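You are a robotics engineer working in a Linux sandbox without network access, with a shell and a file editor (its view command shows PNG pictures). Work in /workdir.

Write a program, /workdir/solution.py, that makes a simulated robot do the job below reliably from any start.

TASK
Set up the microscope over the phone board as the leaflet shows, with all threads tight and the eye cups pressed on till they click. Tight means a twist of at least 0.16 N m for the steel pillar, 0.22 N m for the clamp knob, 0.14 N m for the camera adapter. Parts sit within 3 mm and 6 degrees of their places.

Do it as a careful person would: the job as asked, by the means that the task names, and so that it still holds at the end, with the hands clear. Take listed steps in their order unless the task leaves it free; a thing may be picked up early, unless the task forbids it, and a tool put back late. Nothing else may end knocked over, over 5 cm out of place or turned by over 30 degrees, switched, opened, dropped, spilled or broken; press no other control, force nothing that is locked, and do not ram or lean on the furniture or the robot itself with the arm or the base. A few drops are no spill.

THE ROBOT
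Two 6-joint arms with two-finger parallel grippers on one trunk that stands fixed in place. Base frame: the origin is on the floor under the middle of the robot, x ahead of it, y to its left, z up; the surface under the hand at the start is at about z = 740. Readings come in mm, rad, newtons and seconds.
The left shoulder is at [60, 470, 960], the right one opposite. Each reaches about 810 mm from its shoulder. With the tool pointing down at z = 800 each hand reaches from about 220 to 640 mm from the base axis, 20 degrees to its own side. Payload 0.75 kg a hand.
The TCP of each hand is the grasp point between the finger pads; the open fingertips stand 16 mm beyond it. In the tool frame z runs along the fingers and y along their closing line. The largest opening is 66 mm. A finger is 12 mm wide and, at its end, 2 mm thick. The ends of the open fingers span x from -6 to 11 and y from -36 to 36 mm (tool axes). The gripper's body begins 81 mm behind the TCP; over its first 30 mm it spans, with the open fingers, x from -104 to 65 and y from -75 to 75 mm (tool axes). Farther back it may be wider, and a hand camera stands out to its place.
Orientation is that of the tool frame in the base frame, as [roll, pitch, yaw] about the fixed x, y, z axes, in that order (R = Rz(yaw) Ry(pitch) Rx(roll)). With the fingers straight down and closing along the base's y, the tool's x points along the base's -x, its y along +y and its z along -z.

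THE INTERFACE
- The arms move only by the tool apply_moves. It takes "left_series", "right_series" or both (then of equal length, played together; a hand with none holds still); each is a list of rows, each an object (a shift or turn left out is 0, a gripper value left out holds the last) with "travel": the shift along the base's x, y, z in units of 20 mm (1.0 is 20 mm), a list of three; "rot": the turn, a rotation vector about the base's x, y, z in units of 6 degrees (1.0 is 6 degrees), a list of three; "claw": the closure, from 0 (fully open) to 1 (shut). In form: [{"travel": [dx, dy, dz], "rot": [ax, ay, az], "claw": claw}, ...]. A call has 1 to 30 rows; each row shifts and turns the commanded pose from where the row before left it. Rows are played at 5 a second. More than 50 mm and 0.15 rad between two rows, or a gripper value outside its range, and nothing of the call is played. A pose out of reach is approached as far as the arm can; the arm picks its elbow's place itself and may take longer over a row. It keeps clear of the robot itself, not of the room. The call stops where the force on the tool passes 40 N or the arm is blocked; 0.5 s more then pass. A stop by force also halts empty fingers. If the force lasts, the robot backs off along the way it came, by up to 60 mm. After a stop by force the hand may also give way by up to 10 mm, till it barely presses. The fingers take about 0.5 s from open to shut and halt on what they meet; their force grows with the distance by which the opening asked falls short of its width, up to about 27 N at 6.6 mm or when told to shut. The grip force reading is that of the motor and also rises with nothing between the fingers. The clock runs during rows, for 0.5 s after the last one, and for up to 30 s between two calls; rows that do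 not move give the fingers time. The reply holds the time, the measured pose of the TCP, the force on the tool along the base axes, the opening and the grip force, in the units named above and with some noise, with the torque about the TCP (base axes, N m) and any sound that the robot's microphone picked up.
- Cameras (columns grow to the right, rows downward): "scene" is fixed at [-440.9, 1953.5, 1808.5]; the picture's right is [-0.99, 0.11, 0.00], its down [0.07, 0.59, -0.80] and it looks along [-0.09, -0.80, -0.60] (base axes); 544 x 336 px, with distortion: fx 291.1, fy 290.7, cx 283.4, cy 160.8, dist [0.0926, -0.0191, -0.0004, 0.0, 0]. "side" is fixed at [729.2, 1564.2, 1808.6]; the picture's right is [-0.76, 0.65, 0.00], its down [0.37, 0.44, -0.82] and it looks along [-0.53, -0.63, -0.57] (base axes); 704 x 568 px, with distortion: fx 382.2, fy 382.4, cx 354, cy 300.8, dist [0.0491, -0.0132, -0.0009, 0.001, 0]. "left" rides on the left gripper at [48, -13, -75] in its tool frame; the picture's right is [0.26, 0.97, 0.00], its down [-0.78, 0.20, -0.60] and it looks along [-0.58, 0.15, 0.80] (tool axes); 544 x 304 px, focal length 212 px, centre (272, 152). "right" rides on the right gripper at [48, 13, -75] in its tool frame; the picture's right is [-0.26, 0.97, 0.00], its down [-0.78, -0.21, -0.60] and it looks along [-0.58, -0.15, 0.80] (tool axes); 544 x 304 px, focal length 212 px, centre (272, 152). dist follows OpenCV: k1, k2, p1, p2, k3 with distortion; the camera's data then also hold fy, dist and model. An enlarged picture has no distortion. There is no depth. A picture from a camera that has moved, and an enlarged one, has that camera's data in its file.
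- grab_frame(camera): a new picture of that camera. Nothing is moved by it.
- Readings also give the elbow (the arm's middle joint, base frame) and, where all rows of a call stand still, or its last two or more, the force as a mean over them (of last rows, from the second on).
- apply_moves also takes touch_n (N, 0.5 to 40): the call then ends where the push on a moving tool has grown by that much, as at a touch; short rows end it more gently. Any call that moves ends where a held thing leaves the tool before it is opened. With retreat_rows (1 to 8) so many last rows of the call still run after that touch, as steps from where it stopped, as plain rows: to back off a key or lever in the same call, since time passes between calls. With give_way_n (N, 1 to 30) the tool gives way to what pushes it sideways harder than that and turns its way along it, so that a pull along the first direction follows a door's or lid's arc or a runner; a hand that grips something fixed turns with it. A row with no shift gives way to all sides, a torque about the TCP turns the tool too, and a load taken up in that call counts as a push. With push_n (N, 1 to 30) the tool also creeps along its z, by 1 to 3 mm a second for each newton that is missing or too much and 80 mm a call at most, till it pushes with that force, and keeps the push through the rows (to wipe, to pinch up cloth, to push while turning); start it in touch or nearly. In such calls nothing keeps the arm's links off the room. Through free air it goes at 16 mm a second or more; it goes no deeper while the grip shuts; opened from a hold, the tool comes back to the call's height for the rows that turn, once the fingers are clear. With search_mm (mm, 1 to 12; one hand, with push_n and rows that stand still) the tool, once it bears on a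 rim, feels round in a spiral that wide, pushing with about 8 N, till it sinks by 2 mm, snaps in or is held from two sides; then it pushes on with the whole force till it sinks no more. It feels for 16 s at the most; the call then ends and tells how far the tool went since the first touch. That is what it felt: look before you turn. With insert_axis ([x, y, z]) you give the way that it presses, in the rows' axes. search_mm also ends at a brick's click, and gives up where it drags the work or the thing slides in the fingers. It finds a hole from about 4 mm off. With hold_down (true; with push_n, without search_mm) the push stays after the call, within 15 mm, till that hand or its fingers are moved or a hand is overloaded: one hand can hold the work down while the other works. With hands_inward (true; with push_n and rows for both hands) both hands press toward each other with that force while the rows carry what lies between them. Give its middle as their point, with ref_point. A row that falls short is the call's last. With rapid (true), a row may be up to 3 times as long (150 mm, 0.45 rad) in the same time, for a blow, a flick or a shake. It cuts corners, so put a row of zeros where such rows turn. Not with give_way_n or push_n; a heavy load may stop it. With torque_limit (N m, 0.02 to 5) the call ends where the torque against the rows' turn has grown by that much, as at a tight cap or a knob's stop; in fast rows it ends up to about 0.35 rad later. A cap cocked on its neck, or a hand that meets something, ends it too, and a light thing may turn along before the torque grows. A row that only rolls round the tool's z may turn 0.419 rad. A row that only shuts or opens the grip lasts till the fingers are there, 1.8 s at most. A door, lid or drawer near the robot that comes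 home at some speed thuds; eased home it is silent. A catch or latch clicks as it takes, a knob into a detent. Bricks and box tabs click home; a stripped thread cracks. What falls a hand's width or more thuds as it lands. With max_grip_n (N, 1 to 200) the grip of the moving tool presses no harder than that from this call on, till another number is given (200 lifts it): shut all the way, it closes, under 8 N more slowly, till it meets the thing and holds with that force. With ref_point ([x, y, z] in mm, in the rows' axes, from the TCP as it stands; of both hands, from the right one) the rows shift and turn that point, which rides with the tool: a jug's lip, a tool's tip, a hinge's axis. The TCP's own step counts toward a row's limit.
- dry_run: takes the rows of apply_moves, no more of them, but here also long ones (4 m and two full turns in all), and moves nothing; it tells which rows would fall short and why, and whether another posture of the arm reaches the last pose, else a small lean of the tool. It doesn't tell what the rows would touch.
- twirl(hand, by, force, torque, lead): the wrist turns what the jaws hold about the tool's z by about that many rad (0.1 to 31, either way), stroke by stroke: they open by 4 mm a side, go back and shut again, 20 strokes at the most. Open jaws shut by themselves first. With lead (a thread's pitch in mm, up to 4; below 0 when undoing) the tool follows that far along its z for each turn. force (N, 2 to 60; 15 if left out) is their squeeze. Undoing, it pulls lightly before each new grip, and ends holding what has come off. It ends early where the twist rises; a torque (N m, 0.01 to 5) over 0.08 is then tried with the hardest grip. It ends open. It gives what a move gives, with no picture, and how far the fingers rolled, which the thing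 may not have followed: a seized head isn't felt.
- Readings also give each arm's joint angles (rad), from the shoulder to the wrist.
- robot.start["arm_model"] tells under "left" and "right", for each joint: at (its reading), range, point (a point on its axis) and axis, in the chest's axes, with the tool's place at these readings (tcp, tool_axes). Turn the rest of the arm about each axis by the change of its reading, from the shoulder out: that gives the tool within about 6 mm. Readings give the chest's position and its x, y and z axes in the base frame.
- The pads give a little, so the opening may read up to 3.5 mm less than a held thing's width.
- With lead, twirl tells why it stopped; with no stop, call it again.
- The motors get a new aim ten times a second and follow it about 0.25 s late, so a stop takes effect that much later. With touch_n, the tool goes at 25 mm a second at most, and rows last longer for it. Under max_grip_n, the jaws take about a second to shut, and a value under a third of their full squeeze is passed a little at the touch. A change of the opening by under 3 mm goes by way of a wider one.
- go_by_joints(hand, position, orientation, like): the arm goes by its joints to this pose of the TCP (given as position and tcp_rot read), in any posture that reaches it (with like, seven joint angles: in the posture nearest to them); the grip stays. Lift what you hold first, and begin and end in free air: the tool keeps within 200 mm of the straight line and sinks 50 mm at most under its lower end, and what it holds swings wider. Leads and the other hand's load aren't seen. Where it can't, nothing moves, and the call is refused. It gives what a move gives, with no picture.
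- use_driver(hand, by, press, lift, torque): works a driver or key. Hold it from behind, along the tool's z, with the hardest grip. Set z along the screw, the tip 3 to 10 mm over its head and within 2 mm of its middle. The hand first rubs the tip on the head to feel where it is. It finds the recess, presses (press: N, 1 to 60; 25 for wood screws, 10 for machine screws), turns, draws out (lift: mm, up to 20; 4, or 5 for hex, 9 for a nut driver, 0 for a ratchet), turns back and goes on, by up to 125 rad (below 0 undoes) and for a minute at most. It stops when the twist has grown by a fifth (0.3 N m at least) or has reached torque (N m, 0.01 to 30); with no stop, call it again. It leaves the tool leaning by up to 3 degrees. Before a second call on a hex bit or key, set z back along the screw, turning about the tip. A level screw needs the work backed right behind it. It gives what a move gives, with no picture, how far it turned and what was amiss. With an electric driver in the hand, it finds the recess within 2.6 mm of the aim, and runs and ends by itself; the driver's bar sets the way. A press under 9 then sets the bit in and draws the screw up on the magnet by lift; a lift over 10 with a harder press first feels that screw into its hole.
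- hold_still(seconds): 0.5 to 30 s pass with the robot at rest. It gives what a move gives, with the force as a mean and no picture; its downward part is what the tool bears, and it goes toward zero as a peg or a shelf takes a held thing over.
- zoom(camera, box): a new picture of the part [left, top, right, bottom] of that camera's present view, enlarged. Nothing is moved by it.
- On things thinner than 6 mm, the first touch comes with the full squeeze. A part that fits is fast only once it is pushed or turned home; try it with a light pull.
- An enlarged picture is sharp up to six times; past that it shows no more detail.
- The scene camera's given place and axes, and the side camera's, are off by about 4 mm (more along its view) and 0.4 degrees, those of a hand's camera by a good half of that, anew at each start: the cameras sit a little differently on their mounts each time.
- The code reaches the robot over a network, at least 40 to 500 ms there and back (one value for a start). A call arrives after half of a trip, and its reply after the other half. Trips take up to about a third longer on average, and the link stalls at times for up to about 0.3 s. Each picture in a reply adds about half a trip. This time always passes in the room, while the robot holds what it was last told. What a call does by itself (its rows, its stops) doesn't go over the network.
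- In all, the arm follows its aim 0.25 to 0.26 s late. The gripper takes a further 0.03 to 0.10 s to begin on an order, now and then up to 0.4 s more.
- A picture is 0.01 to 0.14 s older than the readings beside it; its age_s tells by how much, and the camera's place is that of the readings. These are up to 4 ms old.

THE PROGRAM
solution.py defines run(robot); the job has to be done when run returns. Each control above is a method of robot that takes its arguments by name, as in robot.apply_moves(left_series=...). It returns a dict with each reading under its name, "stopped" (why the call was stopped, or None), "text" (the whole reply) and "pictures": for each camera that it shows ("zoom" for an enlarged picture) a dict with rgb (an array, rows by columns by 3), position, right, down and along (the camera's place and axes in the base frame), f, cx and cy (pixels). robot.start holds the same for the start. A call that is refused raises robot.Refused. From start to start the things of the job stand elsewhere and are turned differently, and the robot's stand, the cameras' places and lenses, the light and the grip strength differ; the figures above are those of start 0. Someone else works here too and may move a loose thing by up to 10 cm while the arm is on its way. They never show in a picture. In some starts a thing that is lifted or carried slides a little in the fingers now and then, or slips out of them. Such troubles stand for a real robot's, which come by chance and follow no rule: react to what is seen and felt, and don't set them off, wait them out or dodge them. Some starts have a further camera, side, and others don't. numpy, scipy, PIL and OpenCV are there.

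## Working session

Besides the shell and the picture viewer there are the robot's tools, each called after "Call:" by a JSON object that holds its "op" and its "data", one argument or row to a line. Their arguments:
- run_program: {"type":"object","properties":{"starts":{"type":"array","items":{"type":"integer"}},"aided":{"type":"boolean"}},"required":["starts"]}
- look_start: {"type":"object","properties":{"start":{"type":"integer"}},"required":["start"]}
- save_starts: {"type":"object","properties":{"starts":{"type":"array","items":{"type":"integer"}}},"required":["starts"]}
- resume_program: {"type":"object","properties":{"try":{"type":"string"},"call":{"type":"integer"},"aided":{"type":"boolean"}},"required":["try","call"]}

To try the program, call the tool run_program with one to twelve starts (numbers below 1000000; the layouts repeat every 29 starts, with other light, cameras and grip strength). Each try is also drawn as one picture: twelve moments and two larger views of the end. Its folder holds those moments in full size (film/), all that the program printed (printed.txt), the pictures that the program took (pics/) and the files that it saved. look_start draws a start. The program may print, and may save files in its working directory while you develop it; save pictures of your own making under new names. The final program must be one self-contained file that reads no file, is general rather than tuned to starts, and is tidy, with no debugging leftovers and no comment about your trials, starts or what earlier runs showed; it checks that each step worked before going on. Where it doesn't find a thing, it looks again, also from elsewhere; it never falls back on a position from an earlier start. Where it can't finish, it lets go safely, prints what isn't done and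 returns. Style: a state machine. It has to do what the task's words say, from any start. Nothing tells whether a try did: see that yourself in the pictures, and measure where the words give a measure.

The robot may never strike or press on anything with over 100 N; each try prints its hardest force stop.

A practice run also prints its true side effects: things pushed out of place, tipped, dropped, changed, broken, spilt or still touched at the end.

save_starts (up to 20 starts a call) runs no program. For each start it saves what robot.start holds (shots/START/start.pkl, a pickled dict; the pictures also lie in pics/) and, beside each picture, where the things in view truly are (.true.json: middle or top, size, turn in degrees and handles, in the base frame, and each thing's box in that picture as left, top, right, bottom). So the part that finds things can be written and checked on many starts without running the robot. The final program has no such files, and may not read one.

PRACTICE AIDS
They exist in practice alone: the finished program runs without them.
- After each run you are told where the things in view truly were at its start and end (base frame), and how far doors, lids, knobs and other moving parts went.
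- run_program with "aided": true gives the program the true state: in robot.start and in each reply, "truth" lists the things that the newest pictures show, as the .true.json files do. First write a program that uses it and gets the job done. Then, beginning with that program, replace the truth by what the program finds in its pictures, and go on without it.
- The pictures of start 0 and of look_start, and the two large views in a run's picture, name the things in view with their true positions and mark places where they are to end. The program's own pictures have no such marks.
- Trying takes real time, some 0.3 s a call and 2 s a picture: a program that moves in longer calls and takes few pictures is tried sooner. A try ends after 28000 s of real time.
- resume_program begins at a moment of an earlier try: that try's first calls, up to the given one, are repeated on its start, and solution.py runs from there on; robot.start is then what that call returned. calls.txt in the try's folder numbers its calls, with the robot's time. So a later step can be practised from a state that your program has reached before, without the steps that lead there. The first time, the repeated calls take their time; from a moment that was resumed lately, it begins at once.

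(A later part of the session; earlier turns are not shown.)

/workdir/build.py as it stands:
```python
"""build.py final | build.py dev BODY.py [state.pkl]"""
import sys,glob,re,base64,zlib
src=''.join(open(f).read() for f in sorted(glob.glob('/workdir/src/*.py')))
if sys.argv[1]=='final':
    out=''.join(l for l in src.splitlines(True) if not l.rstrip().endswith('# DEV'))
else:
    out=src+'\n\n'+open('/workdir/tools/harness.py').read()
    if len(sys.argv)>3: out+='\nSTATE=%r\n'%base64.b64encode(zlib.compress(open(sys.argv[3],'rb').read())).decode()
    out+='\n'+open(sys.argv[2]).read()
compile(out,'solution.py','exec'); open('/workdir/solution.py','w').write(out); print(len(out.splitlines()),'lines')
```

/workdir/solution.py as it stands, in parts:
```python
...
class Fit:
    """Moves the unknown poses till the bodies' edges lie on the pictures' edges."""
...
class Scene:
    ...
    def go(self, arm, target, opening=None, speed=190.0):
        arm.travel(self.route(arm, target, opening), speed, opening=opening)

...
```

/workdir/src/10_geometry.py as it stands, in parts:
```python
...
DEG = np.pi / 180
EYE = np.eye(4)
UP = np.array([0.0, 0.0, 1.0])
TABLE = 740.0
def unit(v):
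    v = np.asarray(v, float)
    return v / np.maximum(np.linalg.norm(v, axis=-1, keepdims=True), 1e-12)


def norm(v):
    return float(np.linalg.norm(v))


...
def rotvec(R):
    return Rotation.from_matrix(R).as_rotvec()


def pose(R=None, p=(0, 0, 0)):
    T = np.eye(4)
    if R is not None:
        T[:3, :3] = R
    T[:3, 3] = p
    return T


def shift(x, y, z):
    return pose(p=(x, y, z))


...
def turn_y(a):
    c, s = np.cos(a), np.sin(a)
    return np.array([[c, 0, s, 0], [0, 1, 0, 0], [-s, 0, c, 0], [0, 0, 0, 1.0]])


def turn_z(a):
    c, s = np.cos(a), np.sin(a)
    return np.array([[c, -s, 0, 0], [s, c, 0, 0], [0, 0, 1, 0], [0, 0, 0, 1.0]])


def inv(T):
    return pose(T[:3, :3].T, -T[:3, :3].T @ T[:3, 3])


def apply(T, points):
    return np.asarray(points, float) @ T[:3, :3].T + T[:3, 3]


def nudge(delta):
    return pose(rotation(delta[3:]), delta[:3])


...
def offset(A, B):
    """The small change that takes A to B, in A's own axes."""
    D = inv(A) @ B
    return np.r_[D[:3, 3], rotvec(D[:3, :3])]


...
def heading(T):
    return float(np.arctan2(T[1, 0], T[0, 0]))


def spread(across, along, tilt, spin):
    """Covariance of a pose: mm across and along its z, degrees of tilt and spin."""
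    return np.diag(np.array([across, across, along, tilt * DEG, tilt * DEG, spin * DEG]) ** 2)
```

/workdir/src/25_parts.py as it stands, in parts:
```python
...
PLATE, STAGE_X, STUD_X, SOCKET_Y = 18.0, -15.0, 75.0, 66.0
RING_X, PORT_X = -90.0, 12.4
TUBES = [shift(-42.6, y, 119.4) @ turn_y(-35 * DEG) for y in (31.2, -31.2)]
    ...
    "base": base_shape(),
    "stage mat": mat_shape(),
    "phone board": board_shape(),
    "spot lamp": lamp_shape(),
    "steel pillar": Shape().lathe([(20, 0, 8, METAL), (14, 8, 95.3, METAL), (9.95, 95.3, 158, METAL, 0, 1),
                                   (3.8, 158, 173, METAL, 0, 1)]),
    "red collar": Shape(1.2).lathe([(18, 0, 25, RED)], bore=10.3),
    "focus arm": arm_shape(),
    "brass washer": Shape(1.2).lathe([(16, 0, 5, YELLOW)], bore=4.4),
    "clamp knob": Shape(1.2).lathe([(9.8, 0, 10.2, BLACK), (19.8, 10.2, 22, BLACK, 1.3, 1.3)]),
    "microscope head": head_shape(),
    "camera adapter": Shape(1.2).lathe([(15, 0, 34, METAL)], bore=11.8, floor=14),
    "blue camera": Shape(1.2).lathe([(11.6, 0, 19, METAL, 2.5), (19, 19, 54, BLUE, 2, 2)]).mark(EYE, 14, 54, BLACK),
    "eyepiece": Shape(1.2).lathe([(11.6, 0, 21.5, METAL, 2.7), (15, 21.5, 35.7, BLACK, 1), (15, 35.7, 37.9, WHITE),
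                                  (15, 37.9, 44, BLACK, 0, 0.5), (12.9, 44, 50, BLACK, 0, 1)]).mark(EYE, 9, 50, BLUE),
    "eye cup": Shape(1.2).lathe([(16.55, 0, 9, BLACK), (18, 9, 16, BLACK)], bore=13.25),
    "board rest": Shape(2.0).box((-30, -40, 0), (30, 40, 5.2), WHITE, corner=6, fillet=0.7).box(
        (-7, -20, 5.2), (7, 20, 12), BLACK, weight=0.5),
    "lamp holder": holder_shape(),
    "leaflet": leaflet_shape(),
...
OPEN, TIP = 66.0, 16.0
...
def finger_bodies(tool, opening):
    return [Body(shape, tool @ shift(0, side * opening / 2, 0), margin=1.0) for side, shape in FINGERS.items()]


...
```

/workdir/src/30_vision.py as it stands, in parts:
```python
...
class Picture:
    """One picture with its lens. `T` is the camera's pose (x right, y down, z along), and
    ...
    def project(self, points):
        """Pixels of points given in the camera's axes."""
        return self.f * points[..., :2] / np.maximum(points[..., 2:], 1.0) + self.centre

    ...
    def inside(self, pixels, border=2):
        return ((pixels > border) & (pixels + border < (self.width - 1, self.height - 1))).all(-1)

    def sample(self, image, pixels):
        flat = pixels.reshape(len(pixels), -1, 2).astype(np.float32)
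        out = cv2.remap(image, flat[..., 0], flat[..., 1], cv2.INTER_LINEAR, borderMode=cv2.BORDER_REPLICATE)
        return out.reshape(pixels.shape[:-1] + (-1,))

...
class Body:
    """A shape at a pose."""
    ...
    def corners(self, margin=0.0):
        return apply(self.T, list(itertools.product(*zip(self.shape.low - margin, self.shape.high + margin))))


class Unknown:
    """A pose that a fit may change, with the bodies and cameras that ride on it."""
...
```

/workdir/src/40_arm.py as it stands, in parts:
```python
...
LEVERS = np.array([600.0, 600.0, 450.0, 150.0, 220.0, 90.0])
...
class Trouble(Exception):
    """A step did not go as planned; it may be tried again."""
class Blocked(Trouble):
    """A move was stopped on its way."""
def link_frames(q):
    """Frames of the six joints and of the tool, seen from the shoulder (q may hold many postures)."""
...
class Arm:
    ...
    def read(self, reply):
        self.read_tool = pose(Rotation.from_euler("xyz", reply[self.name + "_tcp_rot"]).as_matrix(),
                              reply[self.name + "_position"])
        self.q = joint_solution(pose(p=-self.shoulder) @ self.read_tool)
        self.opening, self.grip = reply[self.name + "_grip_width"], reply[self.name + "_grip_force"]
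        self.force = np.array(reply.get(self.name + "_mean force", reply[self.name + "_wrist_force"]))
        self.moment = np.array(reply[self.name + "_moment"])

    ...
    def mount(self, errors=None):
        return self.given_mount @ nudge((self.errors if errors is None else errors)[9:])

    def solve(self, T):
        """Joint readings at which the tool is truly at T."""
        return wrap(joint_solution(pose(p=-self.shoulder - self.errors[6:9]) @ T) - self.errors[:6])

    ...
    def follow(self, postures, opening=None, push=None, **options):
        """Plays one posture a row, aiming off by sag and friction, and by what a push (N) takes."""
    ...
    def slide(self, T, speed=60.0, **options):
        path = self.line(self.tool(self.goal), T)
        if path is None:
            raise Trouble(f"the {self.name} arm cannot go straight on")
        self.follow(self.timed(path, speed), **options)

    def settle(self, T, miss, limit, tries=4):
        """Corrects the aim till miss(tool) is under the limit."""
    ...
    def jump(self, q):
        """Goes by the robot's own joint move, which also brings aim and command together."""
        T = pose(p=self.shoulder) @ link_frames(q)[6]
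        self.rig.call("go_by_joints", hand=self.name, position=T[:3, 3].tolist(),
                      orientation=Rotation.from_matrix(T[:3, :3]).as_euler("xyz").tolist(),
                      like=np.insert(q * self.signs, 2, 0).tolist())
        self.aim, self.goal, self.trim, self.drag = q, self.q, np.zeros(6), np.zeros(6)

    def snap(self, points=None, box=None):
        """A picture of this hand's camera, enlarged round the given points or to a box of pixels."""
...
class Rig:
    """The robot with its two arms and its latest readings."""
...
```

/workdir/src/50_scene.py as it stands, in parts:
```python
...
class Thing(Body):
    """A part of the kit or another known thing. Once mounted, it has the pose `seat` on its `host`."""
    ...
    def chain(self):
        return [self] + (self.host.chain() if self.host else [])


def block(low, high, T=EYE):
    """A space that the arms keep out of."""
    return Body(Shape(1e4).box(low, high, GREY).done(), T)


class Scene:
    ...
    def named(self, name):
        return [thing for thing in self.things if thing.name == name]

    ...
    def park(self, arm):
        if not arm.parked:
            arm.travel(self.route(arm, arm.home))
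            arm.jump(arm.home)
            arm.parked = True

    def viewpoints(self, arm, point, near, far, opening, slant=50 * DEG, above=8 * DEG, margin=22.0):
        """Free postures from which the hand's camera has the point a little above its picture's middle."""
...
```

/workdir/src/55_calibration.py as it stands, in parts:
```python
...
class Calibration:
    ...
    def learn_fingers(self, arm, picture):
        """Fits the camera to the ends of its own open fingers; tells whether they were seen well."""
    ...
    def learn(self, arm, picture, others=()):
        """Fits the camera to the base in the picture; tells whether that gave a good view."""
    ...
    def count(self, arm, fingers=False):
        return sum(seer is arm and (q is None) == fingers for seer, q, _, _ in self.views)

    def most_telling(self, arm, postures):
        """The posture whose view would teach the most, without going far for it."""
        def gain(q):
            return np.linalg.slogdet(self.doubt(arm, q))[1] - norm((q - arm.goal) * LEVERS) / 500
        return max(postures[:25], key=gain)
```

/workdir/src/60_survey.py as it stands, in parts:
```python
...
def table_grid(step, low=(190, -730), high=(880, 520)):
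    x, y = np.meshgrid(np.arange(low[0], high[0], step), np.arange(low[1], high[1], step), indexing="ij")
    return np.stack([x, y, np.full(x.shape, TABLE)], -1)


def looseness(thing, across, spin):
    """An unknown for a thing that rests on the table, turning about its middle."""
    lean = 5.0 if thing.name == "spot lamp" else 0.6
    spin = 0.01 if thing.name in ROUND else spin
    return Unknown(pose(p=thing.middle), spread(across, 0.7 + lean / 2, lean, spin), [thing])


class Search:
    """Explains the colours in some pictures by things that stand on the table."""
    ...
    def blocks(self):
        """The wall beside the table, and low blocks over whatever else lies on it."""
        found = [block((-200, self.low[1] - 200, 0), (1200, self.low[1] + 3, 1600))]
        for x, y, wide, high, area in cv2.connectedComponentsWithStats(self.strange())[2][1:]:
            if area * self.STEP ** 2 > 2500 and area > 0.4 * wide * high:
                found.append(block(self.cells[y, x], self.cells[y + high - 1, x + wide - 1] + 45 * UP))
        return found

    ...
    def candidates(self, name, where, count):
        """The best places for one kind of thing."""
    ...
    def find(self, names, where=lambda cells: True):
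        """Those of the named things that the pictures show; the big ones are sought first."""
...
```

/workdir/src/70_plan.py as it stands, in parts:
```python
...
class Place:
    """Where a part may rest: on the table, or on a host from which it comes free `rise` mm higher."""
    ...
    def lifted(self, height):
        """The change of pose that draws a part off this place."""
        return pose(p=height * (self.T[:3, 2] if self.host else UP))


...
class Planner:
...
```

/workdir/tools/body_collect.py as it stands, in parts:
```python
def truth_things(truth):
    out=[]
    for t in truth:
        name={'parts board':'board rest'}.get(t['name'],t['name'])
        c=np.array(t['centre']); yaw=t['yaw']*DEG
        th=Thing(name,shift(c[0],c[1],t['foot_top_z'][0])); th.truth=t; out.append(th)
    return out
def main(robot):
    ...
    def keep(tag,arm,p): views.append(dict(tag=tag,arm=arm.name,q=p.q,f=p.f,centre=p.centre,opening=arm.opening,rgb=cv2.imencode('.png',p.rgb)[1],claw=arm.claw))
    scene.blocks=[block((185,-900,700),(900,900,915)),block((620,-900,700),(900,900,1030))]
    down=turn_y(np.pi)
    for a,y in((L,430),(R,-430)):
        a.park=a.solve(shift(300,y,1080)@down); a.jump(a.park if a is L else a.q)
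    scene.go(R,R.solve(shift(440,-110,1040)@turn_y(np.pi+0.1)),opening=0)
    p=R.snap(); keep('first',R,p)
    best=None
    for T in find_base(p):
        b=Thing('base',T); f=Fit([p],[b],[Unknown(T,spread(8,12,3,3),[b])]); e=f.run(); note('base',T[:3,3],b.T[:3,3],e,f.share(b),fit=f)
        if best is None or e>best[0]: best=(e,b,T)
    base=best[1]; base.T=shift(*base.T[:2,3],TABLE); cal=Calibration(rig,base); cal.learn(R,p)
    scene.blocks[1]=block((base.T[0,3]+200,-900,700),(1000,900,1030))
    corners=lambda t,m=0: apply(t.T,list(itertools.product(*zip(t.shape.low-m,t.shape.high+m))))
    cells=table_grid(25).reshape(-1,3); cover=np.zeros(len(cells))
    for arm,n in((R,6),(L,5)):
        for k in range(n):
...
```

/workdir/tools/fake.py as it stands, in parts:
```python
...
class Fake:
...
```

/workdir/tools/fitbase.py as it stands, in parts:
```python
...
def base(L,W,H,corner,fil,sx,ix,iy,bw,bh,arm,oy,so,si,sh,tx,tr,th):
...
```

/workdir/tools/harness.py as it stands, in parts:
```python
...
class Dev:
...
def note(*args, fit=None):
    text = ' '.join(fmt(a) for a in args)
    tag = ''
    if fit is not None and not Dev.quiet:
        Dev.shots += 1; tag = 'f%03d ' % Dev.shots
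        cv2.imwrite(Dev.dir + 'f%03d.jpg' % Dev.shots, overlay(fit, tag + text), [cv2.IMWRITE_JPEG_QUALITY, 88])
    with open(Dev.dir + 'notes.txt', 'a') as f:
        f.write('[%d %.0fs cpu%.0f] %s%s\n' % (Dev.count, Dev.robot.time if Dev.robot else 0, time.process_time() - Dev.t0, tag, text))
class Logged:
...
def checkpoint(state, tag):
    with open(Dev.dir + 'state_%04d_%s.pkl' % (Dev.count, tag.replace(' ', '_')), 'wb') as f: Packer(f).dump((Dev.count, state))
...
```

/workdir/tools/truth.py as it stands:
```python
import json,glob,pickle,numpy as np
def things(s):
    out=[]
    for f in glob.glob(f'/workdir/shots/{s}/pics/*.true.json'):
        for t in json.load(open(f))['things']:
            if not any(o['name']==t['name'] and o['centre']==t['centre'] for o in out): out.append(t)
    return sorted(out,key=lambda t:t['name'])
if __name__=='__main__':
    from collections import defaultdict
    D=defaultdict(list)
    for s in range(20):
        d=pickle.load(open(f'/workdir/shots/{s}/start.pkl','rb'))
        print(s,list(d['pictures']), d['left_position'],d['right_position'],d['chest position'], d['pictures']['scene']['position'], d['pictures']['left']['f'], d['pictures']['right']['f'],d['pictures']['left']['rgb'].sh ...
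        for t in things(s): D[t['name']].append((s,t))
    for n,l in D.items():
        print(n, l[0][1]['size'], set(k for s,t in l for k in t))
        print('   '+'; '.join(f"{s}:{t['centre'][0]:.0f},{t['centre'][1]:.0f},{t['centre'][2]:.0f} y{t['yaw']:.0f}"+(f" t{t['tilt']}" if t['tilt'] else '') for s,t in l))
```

```bash
cd /workdir; cat > src/80_skills.py <<'E'


# --------------------------------------------------------------------------
# Skills: looking, taking, fitting, screwing
# --------------------------------------------------------------------------

class Lost(Trouble):
    """A thing is not where it was thought to be."""


class Grip:
    """A part between the fingers, at the pose T in the tool frame."""

    def __init__(self, thing, hold, T):
        self.thing, self.hold, self.T = thing, hold, T

    def balls(self):
        patches = self.thing.shape.patches[::3]
        return np.c_[apply(self.T, patches[:, :3] - 2 * patches[:, 3:6]), np.full(len(patches), 3.0)]


class Eyes:
    """Measures poses with a hand's camera. They come out in that arm's own reckoning,
    so what is left of its calibration errors cancels."""

    def __init__(self, scene):
        self.scene = scene

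    def on_table(self, arm, thing):
        picture = arm.snap(thing.corners(14))
        seen = Thing(thing.name, thing.T)
        fit = Fit([picture], [seen], [looseness(seen, 3.5, 5.0)], [t for t in self.scene.things if t is not thing])
        fit.run()
        note("table", thing.name, fit.share(seen), offset(thing.T, seen.T) * np.r_[1, 1, 1, 57, 57, 57], fit=fit)  # DEV
        if fit.share(seen) < 0.5:
            raise Lost(f"the {thing.name} is not where it was")
        thing.T = seen.T
        return thing.T

    def in_hand(self, arm, picture, slack=1.0):
        grip = arm.held
        seen = Body(grip.thing.shape, picture.tool @ grip.T)
        cov = np.diag((slack * np.array([1.5, 0.4, 1.5, 1.0 * DEG, 3 * DEG, 1.2 * DEG])) ** 2)
        others = [t for t in self.scene.things if t is not grip.thing]
        fit = Fit([picture], [seen], [Unknown(picture.tool @ grip.hold.pad, cov, [seen])], others)
        fit.run()
        T = inv(picture.tool) @ seen.T
        if grip.thing.name in ROUND:
            T = T @ turn_z(-offset(grip.T, T)[5])
        note("hand", grip.thing.name, fit.share(seen), offset(grip.T, T) * np.r_[1, 1, 1, 57, 57, 57], "open", arm.opening, fit=fit)  # DEV
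        if fit.share(seen) > 0.45:
            grip.T = T
        return fit.share(seen) > 0.45

    def on_stand(self, arm, picture, thing, play):
        """Fits the picture to the stand and one thing on it within its play. Returns the thing's
        pose for this arm and on the stand, and the share of its edges that were seen."""
        camera, seen = picture.T, Body(thing.shape, thing.T)
        others = [t for t in self.scene.things if t is not thing and not (arm.held and t is arm.held.thing)]
        stand = [t for t in others if t.chain()[-1].name == "base"]
        if arm.held:
            picture.blockers.append(Body(arm.held.thing.shape, inv(arm.mount()) @ arm.held.T, 0.8))
        about = pose(p=picture.tool[:3, 3])
        unknowns = [Unknown(about, spread(1.5, 1.2, 0.3, 0.3), [picture]), Unknown(thing.T, play, [seen])]
        fit = Fit([picture], stand + [seen], unknowns, others)
        fit.run()
        T = seen.T @ turn_z(-offset(thing.T, seen.T)[5] * (thing.name in ROUND))
        own = camera @ inv(picture.T) @ T
        note("stand", thing.name, fit.share(seen), "arm", offset(thing.T, own) * np.r_[1, 1, 1, 57, 57, 57], "play", offset(thing.T, T) * np.r_[1, 1, 1, 57, 57, 57], fit=fit)  # DEV
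        picture.T = camera
        return own, T, fit.share(seen)


class Hands:
    def __init__(self, scene):
        self.scene, self.eyes = scene, Eyes(scene)

    @staticmethod
    def reach(arm, T, limit=0.7, speed=60.0, **options):
        """Goes straight to a tool pose and settles there."""
        def miss(tool):
            change = offset(T, tool)
            return norm(change[:3]) + 40 * norm(change[3:])
        arm.slide(T, speed, **options)
        if miss(arm.tool()) > 9:
            raise Blocked(f"something is in the {arm.name} hand's way")
        arm.settle(T, miss, limit)

    @staticmethod
    def holds(arm, width):
        return width - 5 < arm.opening < width + 2.5

    def close(self, arm, width):
        arm.follow([arm.goal], opening=width + 2)
        arm.follow([arm.goal] * 2, opening=0)
        note("close", arm.opening, width, arm.grip)  # DEV
        if not self.holds(arm, width):
            raise Lost("the fingers did not close on the part")

    def locate(self, arm, thing):
        if not thing.host:
            return self.eyes.on_table(arm, thing)
        own, _, share = self.eyes.on_stand(arm, arm.snap(thing.corners(20)), thing, spread(1, 2, 1.5, 2))
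        if share < 0.4:
            raise Lost(f"the {thing.name} is not where it was")
        return own

    def take(self, leg):
        arm, thing, grasp = leg.arm, leg.thing, leg.pick @ leg.hold.T
        planned = thing.T
        self.scene.go(arm, arm.solve(planned @ grasp @ shift(0, 0, -BACK)), leg.hold.opening)
        T = self.locate(arm, thing)
        self.reach(arm, T @ grasp @ shift(0, 0, -BACK / 2), 2.0)
        self.reach(arm, T @ grasp, 0.8, 40)
        self.close(arm, leg.hold.width)
        held = inv(arm.tool()) @ T @ leg.pick
        held[1, 3] -= (held @ leg.hold.T @ leg.hold.pad)[1, 3]
        arm.held = Grip(thing, leg.hold, held)
        self.scene.mount(thing, None, None)
        arm.slide(leg.source.lifted(leg.source.rise + 25) @ arm.tool(arm.goal), 45)
        self.look_at_load(arm, arm.snap(apply(arm.tool() @ held, Body(thing.shape, EYE).corners(6))))

    def look_at_load(self, arm, picture):
        if not self.holds(arm, arm.held.hold.width):
            raise Lost(f"the {arm.held.thing.name} slipped out")
        if not self.eyes.in_hand(arm, picture) and not self.eyes.in_hand(arm, picture, 3.0):
            raise Trouble(f"the {arm.held.thing.name} is not seen in the hand")

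    def hover(self, leg):
        """Brings the part over its place; returns that place in the arm's own reckoning."""
        arm, place = leg.arm, leg.target
        goal = place.T @ leg.put
        self.scene.go(arm, arm.solve(place.lifted(place.rise + 16) @ goal @ inv(arm.held.T)))
        mouth = apply(place.T, np.array(list(itertools.product((-28, 28), (-28, 28), (place.rise - 22, place.rise)))))
        part = Body(leg.thing.shape, arm.tool() @ arm.held.T).corners(5)
        picture = arm.snap(np.vstack([mouth, part]))
        self.look_at_load(arm, picture)
        if place.host:
            play = spread(0.4, 0.3, 0.2, 1.0 * (place.host.name != "base") + 0.01)
            host, _, share = self.eyes.on_stand(arm, picture, place.host, play)
            goal = host @ place.seat @ leg.put
        return goal

    def lower(self, leg, goal):
        """Sets the part down on the table."""
        arm = leg.arm
        self.reach(arm, shift(0, 0, 4) @ goal @ inv(arm.held.T), 1.5)
        arm.slide(shift(0, 0, -2) @ goal @ inv(arm.held.T), 12)

    def enter(self, leg, goal):
        """Feels the part into the mouth of its place."""
        arm, rise = leg.arm, leg.target.rise

        def tool(x, y, height):
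            return goal @ shift(x, y, height) @ inv(arm.held.T)

        def foot(T):
            return (inv(goal) @ T @ arm.held.T)[:3, 3]

        for k in range(14):
            side = 0.55 * np.sqrt(k) * np.array([np.cos(2.4 * k), np.sin(2.4 * k)])
            arm.slide(tool(*side, rise + 2), 40)
            miss = arm.settle(tool(*side, rise + 2), lambda T: norm((foot(T) - np.r_[side, rise + 2]) * (1, 1, 0.3)), 0.45)
            before = foot(arm.tool())
            arm.slide(tool(*side, rise - 6), 12)
            note("peck", k, side, miss, before, foot(arm.tool()), arm.force, arm.opening)  # DEV
            if foot(arm.tool())[2] < max(rise - 2.5, 0.8) or leg.target.twist:
                return side
        raise Trouble(f"the {leg.thing.name} does not go in")

    def sink(self, leg, goal, side):
        arm, rise = leg.arm, leg.target.rise
        for height in np.arange(rise - 6, -5, -15.0)[1:].tolist() + [-5]:
            arm.slide(goal @ shift(*side, height) @ inv(arm.held.T), 25)
            note("sink", height, (inv(goal) @ arm.tool() @ arm.held.T)[:3, 3], arm.force, arm.opening)  # DEV

    def let_go(self, leg):
        """Eases off, opens and draws back."""
        arm, grip = leg.arm, leg.arm.held
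        here = arm.tool()
        arm.follow([arm.q])
        arm.follow([arm.goal], opening=grip.hold.width + 5)
        arm.follow([arm.goal], opening=grip.hold.opening)
        grip.thing.T, arm.held = here @ grip.T, None
        arm.slide(here @ shift(0, 0, -BACK), 50)
E
cat > src/90_job.py <<'E'


# --------------------------------------------------------------------------
# The job
# --------------------------------------------------------------------------

class Step:
    """One part of the leaflet: `on` is the number of the step that brings its host, or None for the base."""

    def __init__(self, name, on, seat, rise, twist=0.0, click=False):
        self.name, self.on, self.seat, self.rise, self.twist, self.click = name, on, seat, rise, twist, click
        self.thing, self.done = None, False


def leaflet():
    return [
        Step("stage mat", None, shift(STAGE_X, 0, PLATE), 3),
        Step("phone board", 0, shift(0, 0, 8), 1.2),
        Step("spot lamp", None, shift(STAGE_X, SOCKET_Y, PLATE) @ turn_z(-90 * DEG), 16),
        Step("spot lamp", None, shift(STAGE_X, -SOCKET_Y, PLATE) @ turn_z(90 * DEG), 16),
        Step("steel pillar", None, shift(STUD_X, 0, PLATE), 12.5, twist=0.16),
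        Step("red collar", 4, shift(0, 0, 95.3), 62.7),
        Step("focus arm", 4, shift(0, 0, 120.3), 37.7),
        Step("brass washer", 4, shift(0, 0, 160.3), 12.7),
        Step("clamp knob", 4, shift(0, 0, 165.3), 7.7, twist=0.22),
        Step("microscope head", 6, shift(RING_X, 0, -26), 44),
        Step("camera adapter", 9, shift(PORT_X, 0, 110), 8.2, twist=0.14),
        Step("blue camera", 10, shift(0, 0, 15), 19),
        Step("eyepiece", 9, TUBES[0] @ shift(0, 0, -21.5), 21.5),
        Step("eyepiece", 9, TUBES[1] @ shift(0, 0, -21.5), 21.5),
        Step("eye cup", 12, shift(0, 0, 44), 6, click=True),
        Step("eye cup", 13, shift(0, 0, 44), 6, click=True),
    ]


class Job:
    """A state machine: each state is a method that returns the name of the next one."""

    def __init__(self, robot):
        self.rig, self.scene, self.steps = Rig(robot), Scene(), leaflet()
        self.planner, self.hands = Planner(self.rig, self.scene), Hands(self.scene)
        self.state, self.base, self.calibration, self.bare = "find_base", None, None, None
        self.step = self.leg = self.goal = None

    def run(self):
        while self.state:
            checkpoint(self, self.state)  # DEV
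            note("STATE", self.state, self.step and self.step.name)  # DEV
            self.state = getattr(self, self.state)()

    def find_base(self):
        rig, scene, arm = self.rig, self.scene, self.rig.right
        scene.blocks = [block((185, -900, 700), (900, 900, 915)), block((680, -900, 700), (1000, 900, 1030)),
                        block((-200, -900, 700), (1000, -610, 1600))]
        for each in rig.arms:
            each.jump(each.q)
        for spot in ((480, -110), (440, -250), (440, 20), (560, -110)):
            scene.go(arm, self.nearest_view(arm, scene.viewpoints(arm, np.r_[spot, TABLE], 310, 370, OPEN)), OPEN)
            picture = arm.snap()
            start = picture.T
            for _, T, _ in Search([picture], []).candidates("base", lambda cells: cells[..., 0] < 700, 3):
                self.base, picture.T = Thing("base", T), start
                self.calibration = Calibration(rig, self.base)
                if self.calibration.learn(arm, picture):
                    return "calibrate"
        raise Trouble("the base was not found")

    @staticmethod
    def nearest_view(arm, postures):
        if not len(postures):
            raise Trouble(f"the {arm.name} arm has nowhere to look from")
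        return min(postures, key=lambda q: norm((q - arm.goal) * LEVERS) + 1500 * arm.camera(q)[2, 2])

    def calibrate(self):
        scene, calibration = self.scene, self.calibration
        for arm in self.rig.arms:
            for _ in range(14):
                postures = scene.viewpoints(arm, self.base.middle, 240, 380, OPEN, 55 * DEG)
                scene.go(arm, calibration.most_telling(arm, postures), OPEN)
                calibration.learn(arm, arm.snap(self.base.corners(10 if calibration.count(arm) > 2 else 45)))
                if calibration.count(arm, fingers=True) < 2:
                    calibration.learn_fingers(arm, arm.snap(box=[136, 40, 408, 192]))
                if calibration.count(arm) >= 7:
                    break
            else:
                raise Trouble(f"the {arm.name} arm could not be calibrated")
            note(arm.name, arm.errors[:6] / DEG, arm.errors[6:12], arm.errors[12:] / DEG, self.base.T[:2, 3], heading(self.base.T) / DEG)  # DEV
        return "survey"

    def scan(self, cells):
        """Pictures that between them show these cells of the table."""
        pictures, left = [], np.ones(len(cells), bool)
        for arm in sorted(self.rig.arms, key=lambda each: each.parked):
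            other = [each for each in self.rig.arms if each is not arm][0]
            own = np.linalg.norm(cells - arm.shoulder, axis=1) < np.linalg.norm(cells - other.shoulder, axis=1) + 60
            fingers = finger_bodies(inv(arm.mount()), 0)
            lens = Picture({"rgb": np.zeros((152, 544, 3)), "f": self.rig.lens, "cx": 272, "cy": 152}, EYE, fingers)
            for _ in range(8):
                wanted = cells[left & own]
                if not len(wanted):
                    break
                targets = wanted[self.scene.random.choice(len(wanted), 4)]
                postures = np.vstack([self.scene.viewpoints(arm, t, 280, 400, 0, 45 * DEG, 22 * DEG)[:40] for t in targets])
                shown = [self.shown(lens, arm.camera(q), cells) for q in postures]
                gains = [(s & left).sum() - norm((q - arm.goal) * LEVERS) / 150 for s, q in zip(shown, postures)]
                if not shown or not (shown[np.argmax(gains)] & left & own).any():
                    break
                self.scene.go(arm, postures[np.argmax(gains)], 0)
                pictures += [arm.snap(box=[u, 0, u + 272, 152]) for u in (0, 272)]
                left &= ~shown[np.argmax(gains)]
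                note("scan", arm.name, left.sum(), (left & own).sum())  # DEV
                if (left & own).sum() < 0.02 * len(cells):
                    break
        return pictures

    @staticmethod
    def shown(lens, camera, cells):
        good = np.ones(len(cells), bool)
        for points in (cells, cells + 40 * UP):
            local = apply(inv(camera), points)
            pixels = lens.project(local)
            good &= (local[:, 2] > 50) & lens.inside(pixels, 8) & (lens.sample(lens.clear * 1.0, pixels[:, None] / 2)[:, 0, 0] > 0.9)
        return good & (np.linalg.norm(local, axis=1) < 520) & (unit(camera[:3, 3] - cells)[:, 2] > 0.6)

    def survey(self):
        cells = table_grid(35, (215, -660), (740, 450)).reshape(-1, 3)
        names = [step.name for step in self.steps] + ["leaflet", "board rest", "lamp holder"]
        pictures = self.scan(cells)
        search = Search(pictures, [self.base])
        self.scene.things = [self.base] + search.find(names)
        self.scene.blocks = search.blocks()
        self.bare = search.cells[cv2.erode(search.bare.astype(np.uint8), np.ones((13, 13))) > 0][::3]
        note("blocks", [(b.shape.low, b.shape.high) for b in self.scene.blocks])  # DEV
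        Dev.pictures = pictures  # DEV
        return "plan"

    def place_of(self, step):
        host = self.base if step.on is None else self.steps[step.on].thing
        return Place(step.seat, host, step.rise, step.twist, step.click)

    def plan(self):
        self.step = step = next((step for step in self.steps if not step.done), None)
        if not step:
            return "finish"
        if not step.thing:
            step.thing = next(t for t in self.scene.named(step.name) if not any(t is s.thing for s in self.steps))
        thing = step.thing
        source = Place(thing.seat, thing.host, step.rise) if thing.host else Place(thing.T)
        self.leg = self.planner.plan(thing, source, self.place_of(step), self.bare)
        return "take"

    def take(self):
        self.hands.take(self.leg)
        return "hover"

    def hover(self):
        self.goal = self.hands.hover(self.leg)
        return "put"

    def put(self):
        leg = self.leg
        if not leg.target.host:
            self.hands.lower(leg, self.goal)
            return "release"
        side = self.hands.enter(leg, self.goal)
        if leg.target.twist:
            return "screw"
        self.hands.sink(leg, self.goal, side)
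        return "release"

    def release(self):
        leg, step = self.leg, self.step
        self.hands.let_go(leg)
        if not leg.target.host:
            self.hands.eyes.on_table(leg.arm, leg.thing)
            return "plan"
        self.scene.mount(leg.thing, leg.target.host, leg.target.seat)
        _, T, share = self.hands.eyes.on_stand(leg.arm, leg.arm.snap(leg.thing.corners(25)), leg.thing, spread(1.5, 3, 2, 3))
        miss = offset(leg.thing.T, T)
        note("TRUTH", [(t["name"], t["centre"], t["yaw"], t["tilt"], t["foot_top_z"]) for t in Dev.robot.truth if t["name"] == step.name])  # DEV
        if step.name not in ROUND:
            self.scene.mount(leg.thing, leg.target.host, leg.target.seat @ nudge(miss * (1, 1, 0, 0, 0, 1)))
        step.done = leg.target.seat is step.seat
        return "plan"

    def finish(self):
        for arm in self.rig.arms:
            self.scene.park(arm)
E
cat > tools/body_a.py <<'E'
def main(robot):
    job=Job(robot)
    def screw(self): return 'release'
    while job.state!='plan':
        note('STATE',job.state); job.state=getattr(job,job.state)()
    for t in robot.start['truth']:
        n={'parts board':'board rest'}.get(t['name'],t['name']); c=[f.middle-t['centre'] for f in job.scene.named(n)]
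        note('truth',n,min(c,key=norm) if c else 'MISSING')
    pickle.dump([dict(rgb=cv2.imencode('.png',p.rgb)[1],T=p.T,f=p.f,centre=p.centre,tint=p.tint,blockers=[b.T for b in p.blockers]) for p in Dev.pictures],open('survey.pkl','wb'))
    checkpoint(job,'plan')
    if robot.start['left_position'][0]==341.6:
        a=job.rig.right
        for y in (-200,-470):
          for az,tilt in ((0,0),(90,0),(180,0),(-90,0),(0,20),(0,-20),(90,30),(90,-30),(180,20),(180,-20)):
            A=link_frames(a.aim)[6].copy(); A[:3,3]+=a.shoulder
            B=shift(340,y,765)@turn_z(az*DEG*0.97)@turn_y((180-tilt)*DEG)
            rows=[{'travel':((B-A)[:3,3]/20).tolist(),'rot':(rotvec(B[:3,:3]@A[:3,:3].T)/(6*DEG)).tolist()}]+[{'travel':[-0.3,0,0]}]*25
            Dev.count+=1; r=robot._r.dry_run(right_series=rows); note('dry',y,az,tilt,r['text'][:330])
E
python3 build.py dev tools/body_a.py && timeout 600 python3 - <<'E'
import sys; sys.path.insert(0,'/workdir'); sys.path.insert(0,'/workdir/tools')
import os; os.environ['OMP_NUM_THREADS']='1'
src=open('/workdir/tools/fake.py').read().split("os.makedirs")[0]; exec(src)
os.makedirs('/tmp/fake',exist_ok=True); os.chdir('/tmp/fake'); os.system('rm -f *')
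r=S.Logged(Fake(1)); j=S.Job(r)
try: print(j.find_base())
except S.Trouble as e: print(e)
j.base=S.Thing('base',S.shift(480,-110,740)); j.calibration=S.Calibration(j.rig,j.base)
try: print(j.calibrate())
except S.Trouble as e: print(e)
print(j.survey())
os.system('grep -v "confirm\|learn\|fingers" notes.txt | cut -c1-200 | tail -n 30')
E
```

```text
2160 lines
[31 26s cpu6] REPLY apply_moves None 
[33 28s cpu7] REPLY apply_moves None 
[35 29s cpu7] REPLY apply_moves None 
[37 31s cpu7] REPLY apply_moves None 
[39 32s cpu8] REPLY apply_moves None 
[41 33s cpu8] REPLY apply_moves None 
[43 39s cpu9] REPLY apply_moves None 
[44 39s cpu9] REPLY apply_moves None 
[46 39s cpu9] scan right 391 220
[47 44s cpu9] REPLY apply_moves None 
[49 44s cpu9] scan right 295 169
[50 46s cpu9] REPLY apply_moves None 
[52 46s cpu9] scan right 226 126
[53 50s cpu9] REPLY apply_moves None 
[55 50s cpu9] scan right 172 72
[56 53s cpu9] REPLY apply_moves None 
[58 53s cpu9] scan right 126 54
[59 59s cpu9] REPLY apply_moves None 
[61 59s cpu9] scan right 102 31
[62 65s cpu9] REPLY apply_moves None 
[63 66s cpu9] REPLY apply_moves None 
[65 66s cpu9] scan right 78 22
[66 69s cpu10] REPLY apply_moves None 
[68 69s cpu10] scan right 66 10
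[69 73s cpu10] REPLY apply_moves None 
[70 73s cpu10] REPLY go_by_joints None 
[71 76s cpu10] REPLY apply_moves None 
[73 76s cpu10] scan left 17 7
[73 76s cpu142] found brass washer [502.57 358.92 739.87] 406.06 0.77
[73 76s cpu381] blocks [(array([-200., -945.,    0.]), array([1200., -742., 1600.])), (array([ 190., -730.,  740.]), array([ 508., -250.,  785.])), (array([190., 188., 740.]), array([292., 374., 785.]
the base was not found
the right arm could not be calibrated
plan<stdin>:12: SyntaxWarning: invalid escape sequence '\|'
```

```bash
cd /workdir && ls -la . src tools runs && wc -l src/* tools/*
```

```text
.:
total 5044
drwxr-xr-x  8 agent agent    4096 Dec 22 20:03 .
drwxr-xr-x 22 root  root     4096 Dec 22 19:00 ..
-rw-r--r--  1 agent agent     611 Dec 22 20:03 build.py
-rw-r--r--  1 agent agent 2666602 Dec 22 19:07 leaflet_a.png
-rw-r--r--  1 agent agent 2339683 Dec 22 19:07 leaflet_b.png
drwxr-xr-x  2 agent agent    4096 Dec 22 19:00 pics
drwxr-xr-x 20 agent agent    4096 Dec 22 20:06 runs
drwxr-xr-x 22 agent agent    4096 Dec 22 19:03 shots
-rw-r--r--  1 agent agent  107890 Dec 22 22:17 solution.py
drwxr-xr-x  2 agent agent    4096 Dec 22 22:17 src
drwxr-xr-x  3 agent agent    4096 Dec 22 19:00 start0
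drwxr-xr-x  2 agent agent    4096 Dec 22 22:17 tools

runs:
total 80
drwxr-xr-x 20 agent agent 4096 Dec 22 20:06 .
drwxr-xr-x  8 agent agent 4096 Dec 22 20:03 ..
drwxr-xr-x  3 agent agent 4096 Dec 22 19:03 002_start1
drwxr-xr-x  4 agent agent 4096 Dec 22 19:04 003_start0
drwxr-xr-x  4 agent agent 4096 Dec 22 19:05 004_start0
drwxr-xr-x  4 agent agent 4096 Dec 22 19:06 005_start0
drwxr-xr-x  4 agent agent 4096 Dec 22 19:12 006_start0
drwxr-xr-x  4 agent agent 4096 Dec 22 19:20 007_start0
drwxr-xr-x  4 agent agent 4096 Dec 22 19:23 008_start0
drwxr-xr-x  4 agent agent 4096 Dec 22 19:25 009_start3
drwxr-xr-x  4 agent agent 4096 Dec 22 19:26 010_start17
drwxr-xr-x  4 agent agent 4096 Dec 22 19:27 011_start15
drwxr-xr-x  4 agent agent 4096 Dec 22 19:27 011_start17
drwxr-xr-x  4 agent agent 4096 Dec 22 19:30 012_start15
drwxr-xr-x  4 agent agent 4096 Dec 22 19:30 012_start17
drwxr-xr-x  4 agent agent 4096 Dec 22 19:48 013_start0
drwxr-xr-x  4 agent agent 4096 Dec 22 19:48 013_start17
drwxr-xr-x  4 agent agent 4096 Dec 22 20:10 014_start0
drwxr-xr-x  4 agent agent 4096 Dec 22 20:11 014_start13
drwxr-xr-x  4 agent agent 4096 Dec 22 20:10 014_start18

src:
total 132
drwxr-xr-x 2 agent agent  4096 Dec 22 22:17 .
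drwxr-xr-x 8 agent agent  4096 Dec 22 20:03 ..
-rw-r--r-- 1 agent agent  2750 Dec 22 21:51 10_geometry.py
-rw-r--r-- 1 agent agent 13917 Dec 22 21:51 20_shape.py
-rw-r--r-- 1 agent agent  7129 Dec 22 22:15 25_parts.py
-rw-r--r-- 1 agent agent 19970 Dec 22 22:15 30_vision.py
-rw-r--r-- 1 agent agent 12021 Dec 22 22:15 40_arm.py
-rw-r--r-- 1 agent agent  5740 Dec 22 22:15 50_scene.py
-rw-r--r-- 1 agent agent  4320 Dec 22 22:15 55_calibration.py
-rw-r--r-- 1 agent agent  9982 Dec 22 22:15 60_survey.py
-rw-r--r-- 1 agent agent  9237 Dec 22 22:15 70_plan.py
-rw-r--r-- 1 agent agent  8468 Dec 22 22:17 80_skills.py
-rw-r--r-- 1 agent agent  9201 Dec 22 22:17 90_job.py

tools:
total 21192
drwxr-xr-x 2 agent agent     4096 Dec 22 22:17 .
drwxr-xr-x 8 agent agent     4096 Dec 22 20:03 ..
-rw-r--r-- 1 agent agent     1177 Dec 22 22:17 body_a.py
-rw-r--r-- 1 agent agent     4313 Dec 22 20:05 body_collect.py
-rw-r--r-- 1 agent agent   659042 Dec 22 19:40 cal.pkl
-rw-r--r-- 1 agent agent     2657 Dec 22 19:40 calfit.py
-rw-r--r-- 1 agent agent 20946566 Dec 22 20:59 close.pkl
-rw-r--r-- 1 agent agent      873 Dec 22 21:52 data.py
-rw-r--r-- 1 agent agent     1805 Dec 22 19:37 dev.py
-rw-r--r-- 1 agent agent     1870 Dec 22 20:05 fake.py
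-rw-r--r-- 1 agent agent     1385 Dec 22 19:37 fitbase.py
-rw-r--r-- 1 agent agent      458 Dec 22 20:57 fm.py
-rw-r--r-- 1 agent agent     3975 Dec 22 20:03 harness.py
-rw-r--r-- 1 agent agent     4649 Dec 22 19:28 kin.py
-rw-r--r-- 1 agent agent     1885 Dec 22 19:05 lib0.py
-rw-r--r-- 1 agent agent     3552 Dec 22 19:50 models.py
-rw-r--r-- 1 agent agent      678 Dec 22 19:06 mont.py
-rw-r--r-- 1 agent agent     3830 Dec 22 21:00 refit.py
-rw-r--r-- 1 agent agent     2604 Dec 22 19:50 shapefit.py
-rw-r--r-- 1 agent agent      570 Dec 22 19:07 stitch.py
-rw-r--r-- 1 agent agent     1265 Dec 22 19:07 topview.py
-rw-r--r-- 1 agent agent     1043 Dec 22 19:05 truth.py
-rw-r--r-- 1 agent agent     1022 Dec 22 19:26 zm.py
     114 src/10_geometry.py
     251 src/20_shape.py
     153 src/25_parts.py
     379 src/30_vision.py
     236 src/40_arm.py
     118 src/50_scene.py
      82 src/55_calibration.py
     189 src/60_survey.py
     173 src/70_plan.py
     185 src/80_skills.py
     188 src/90_job.py
      18 tools/body_a.py
      60 tools/body_collect.py
    4178 tools/cal.pkl
      39 tools/calfit.py
  137296 tools/close.pkl
      16 tools/data.py
      33 tools/dev.py
      25 tools/fake.py
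      25 tools/fitbase.py
       9 tools/fm.py
      71 tools/harness.py
      85 tools/kin.py
      30 tools/lib0.py
      50 tools/models.py
      16 tools/mont.py
      49 tools/refit.py
      35 tools/shapefit.py
      12 tools/stitch.py
      25 tools/topview.py
      17 tools/truth.py
      16 tools/zm.py
  144173 total
```

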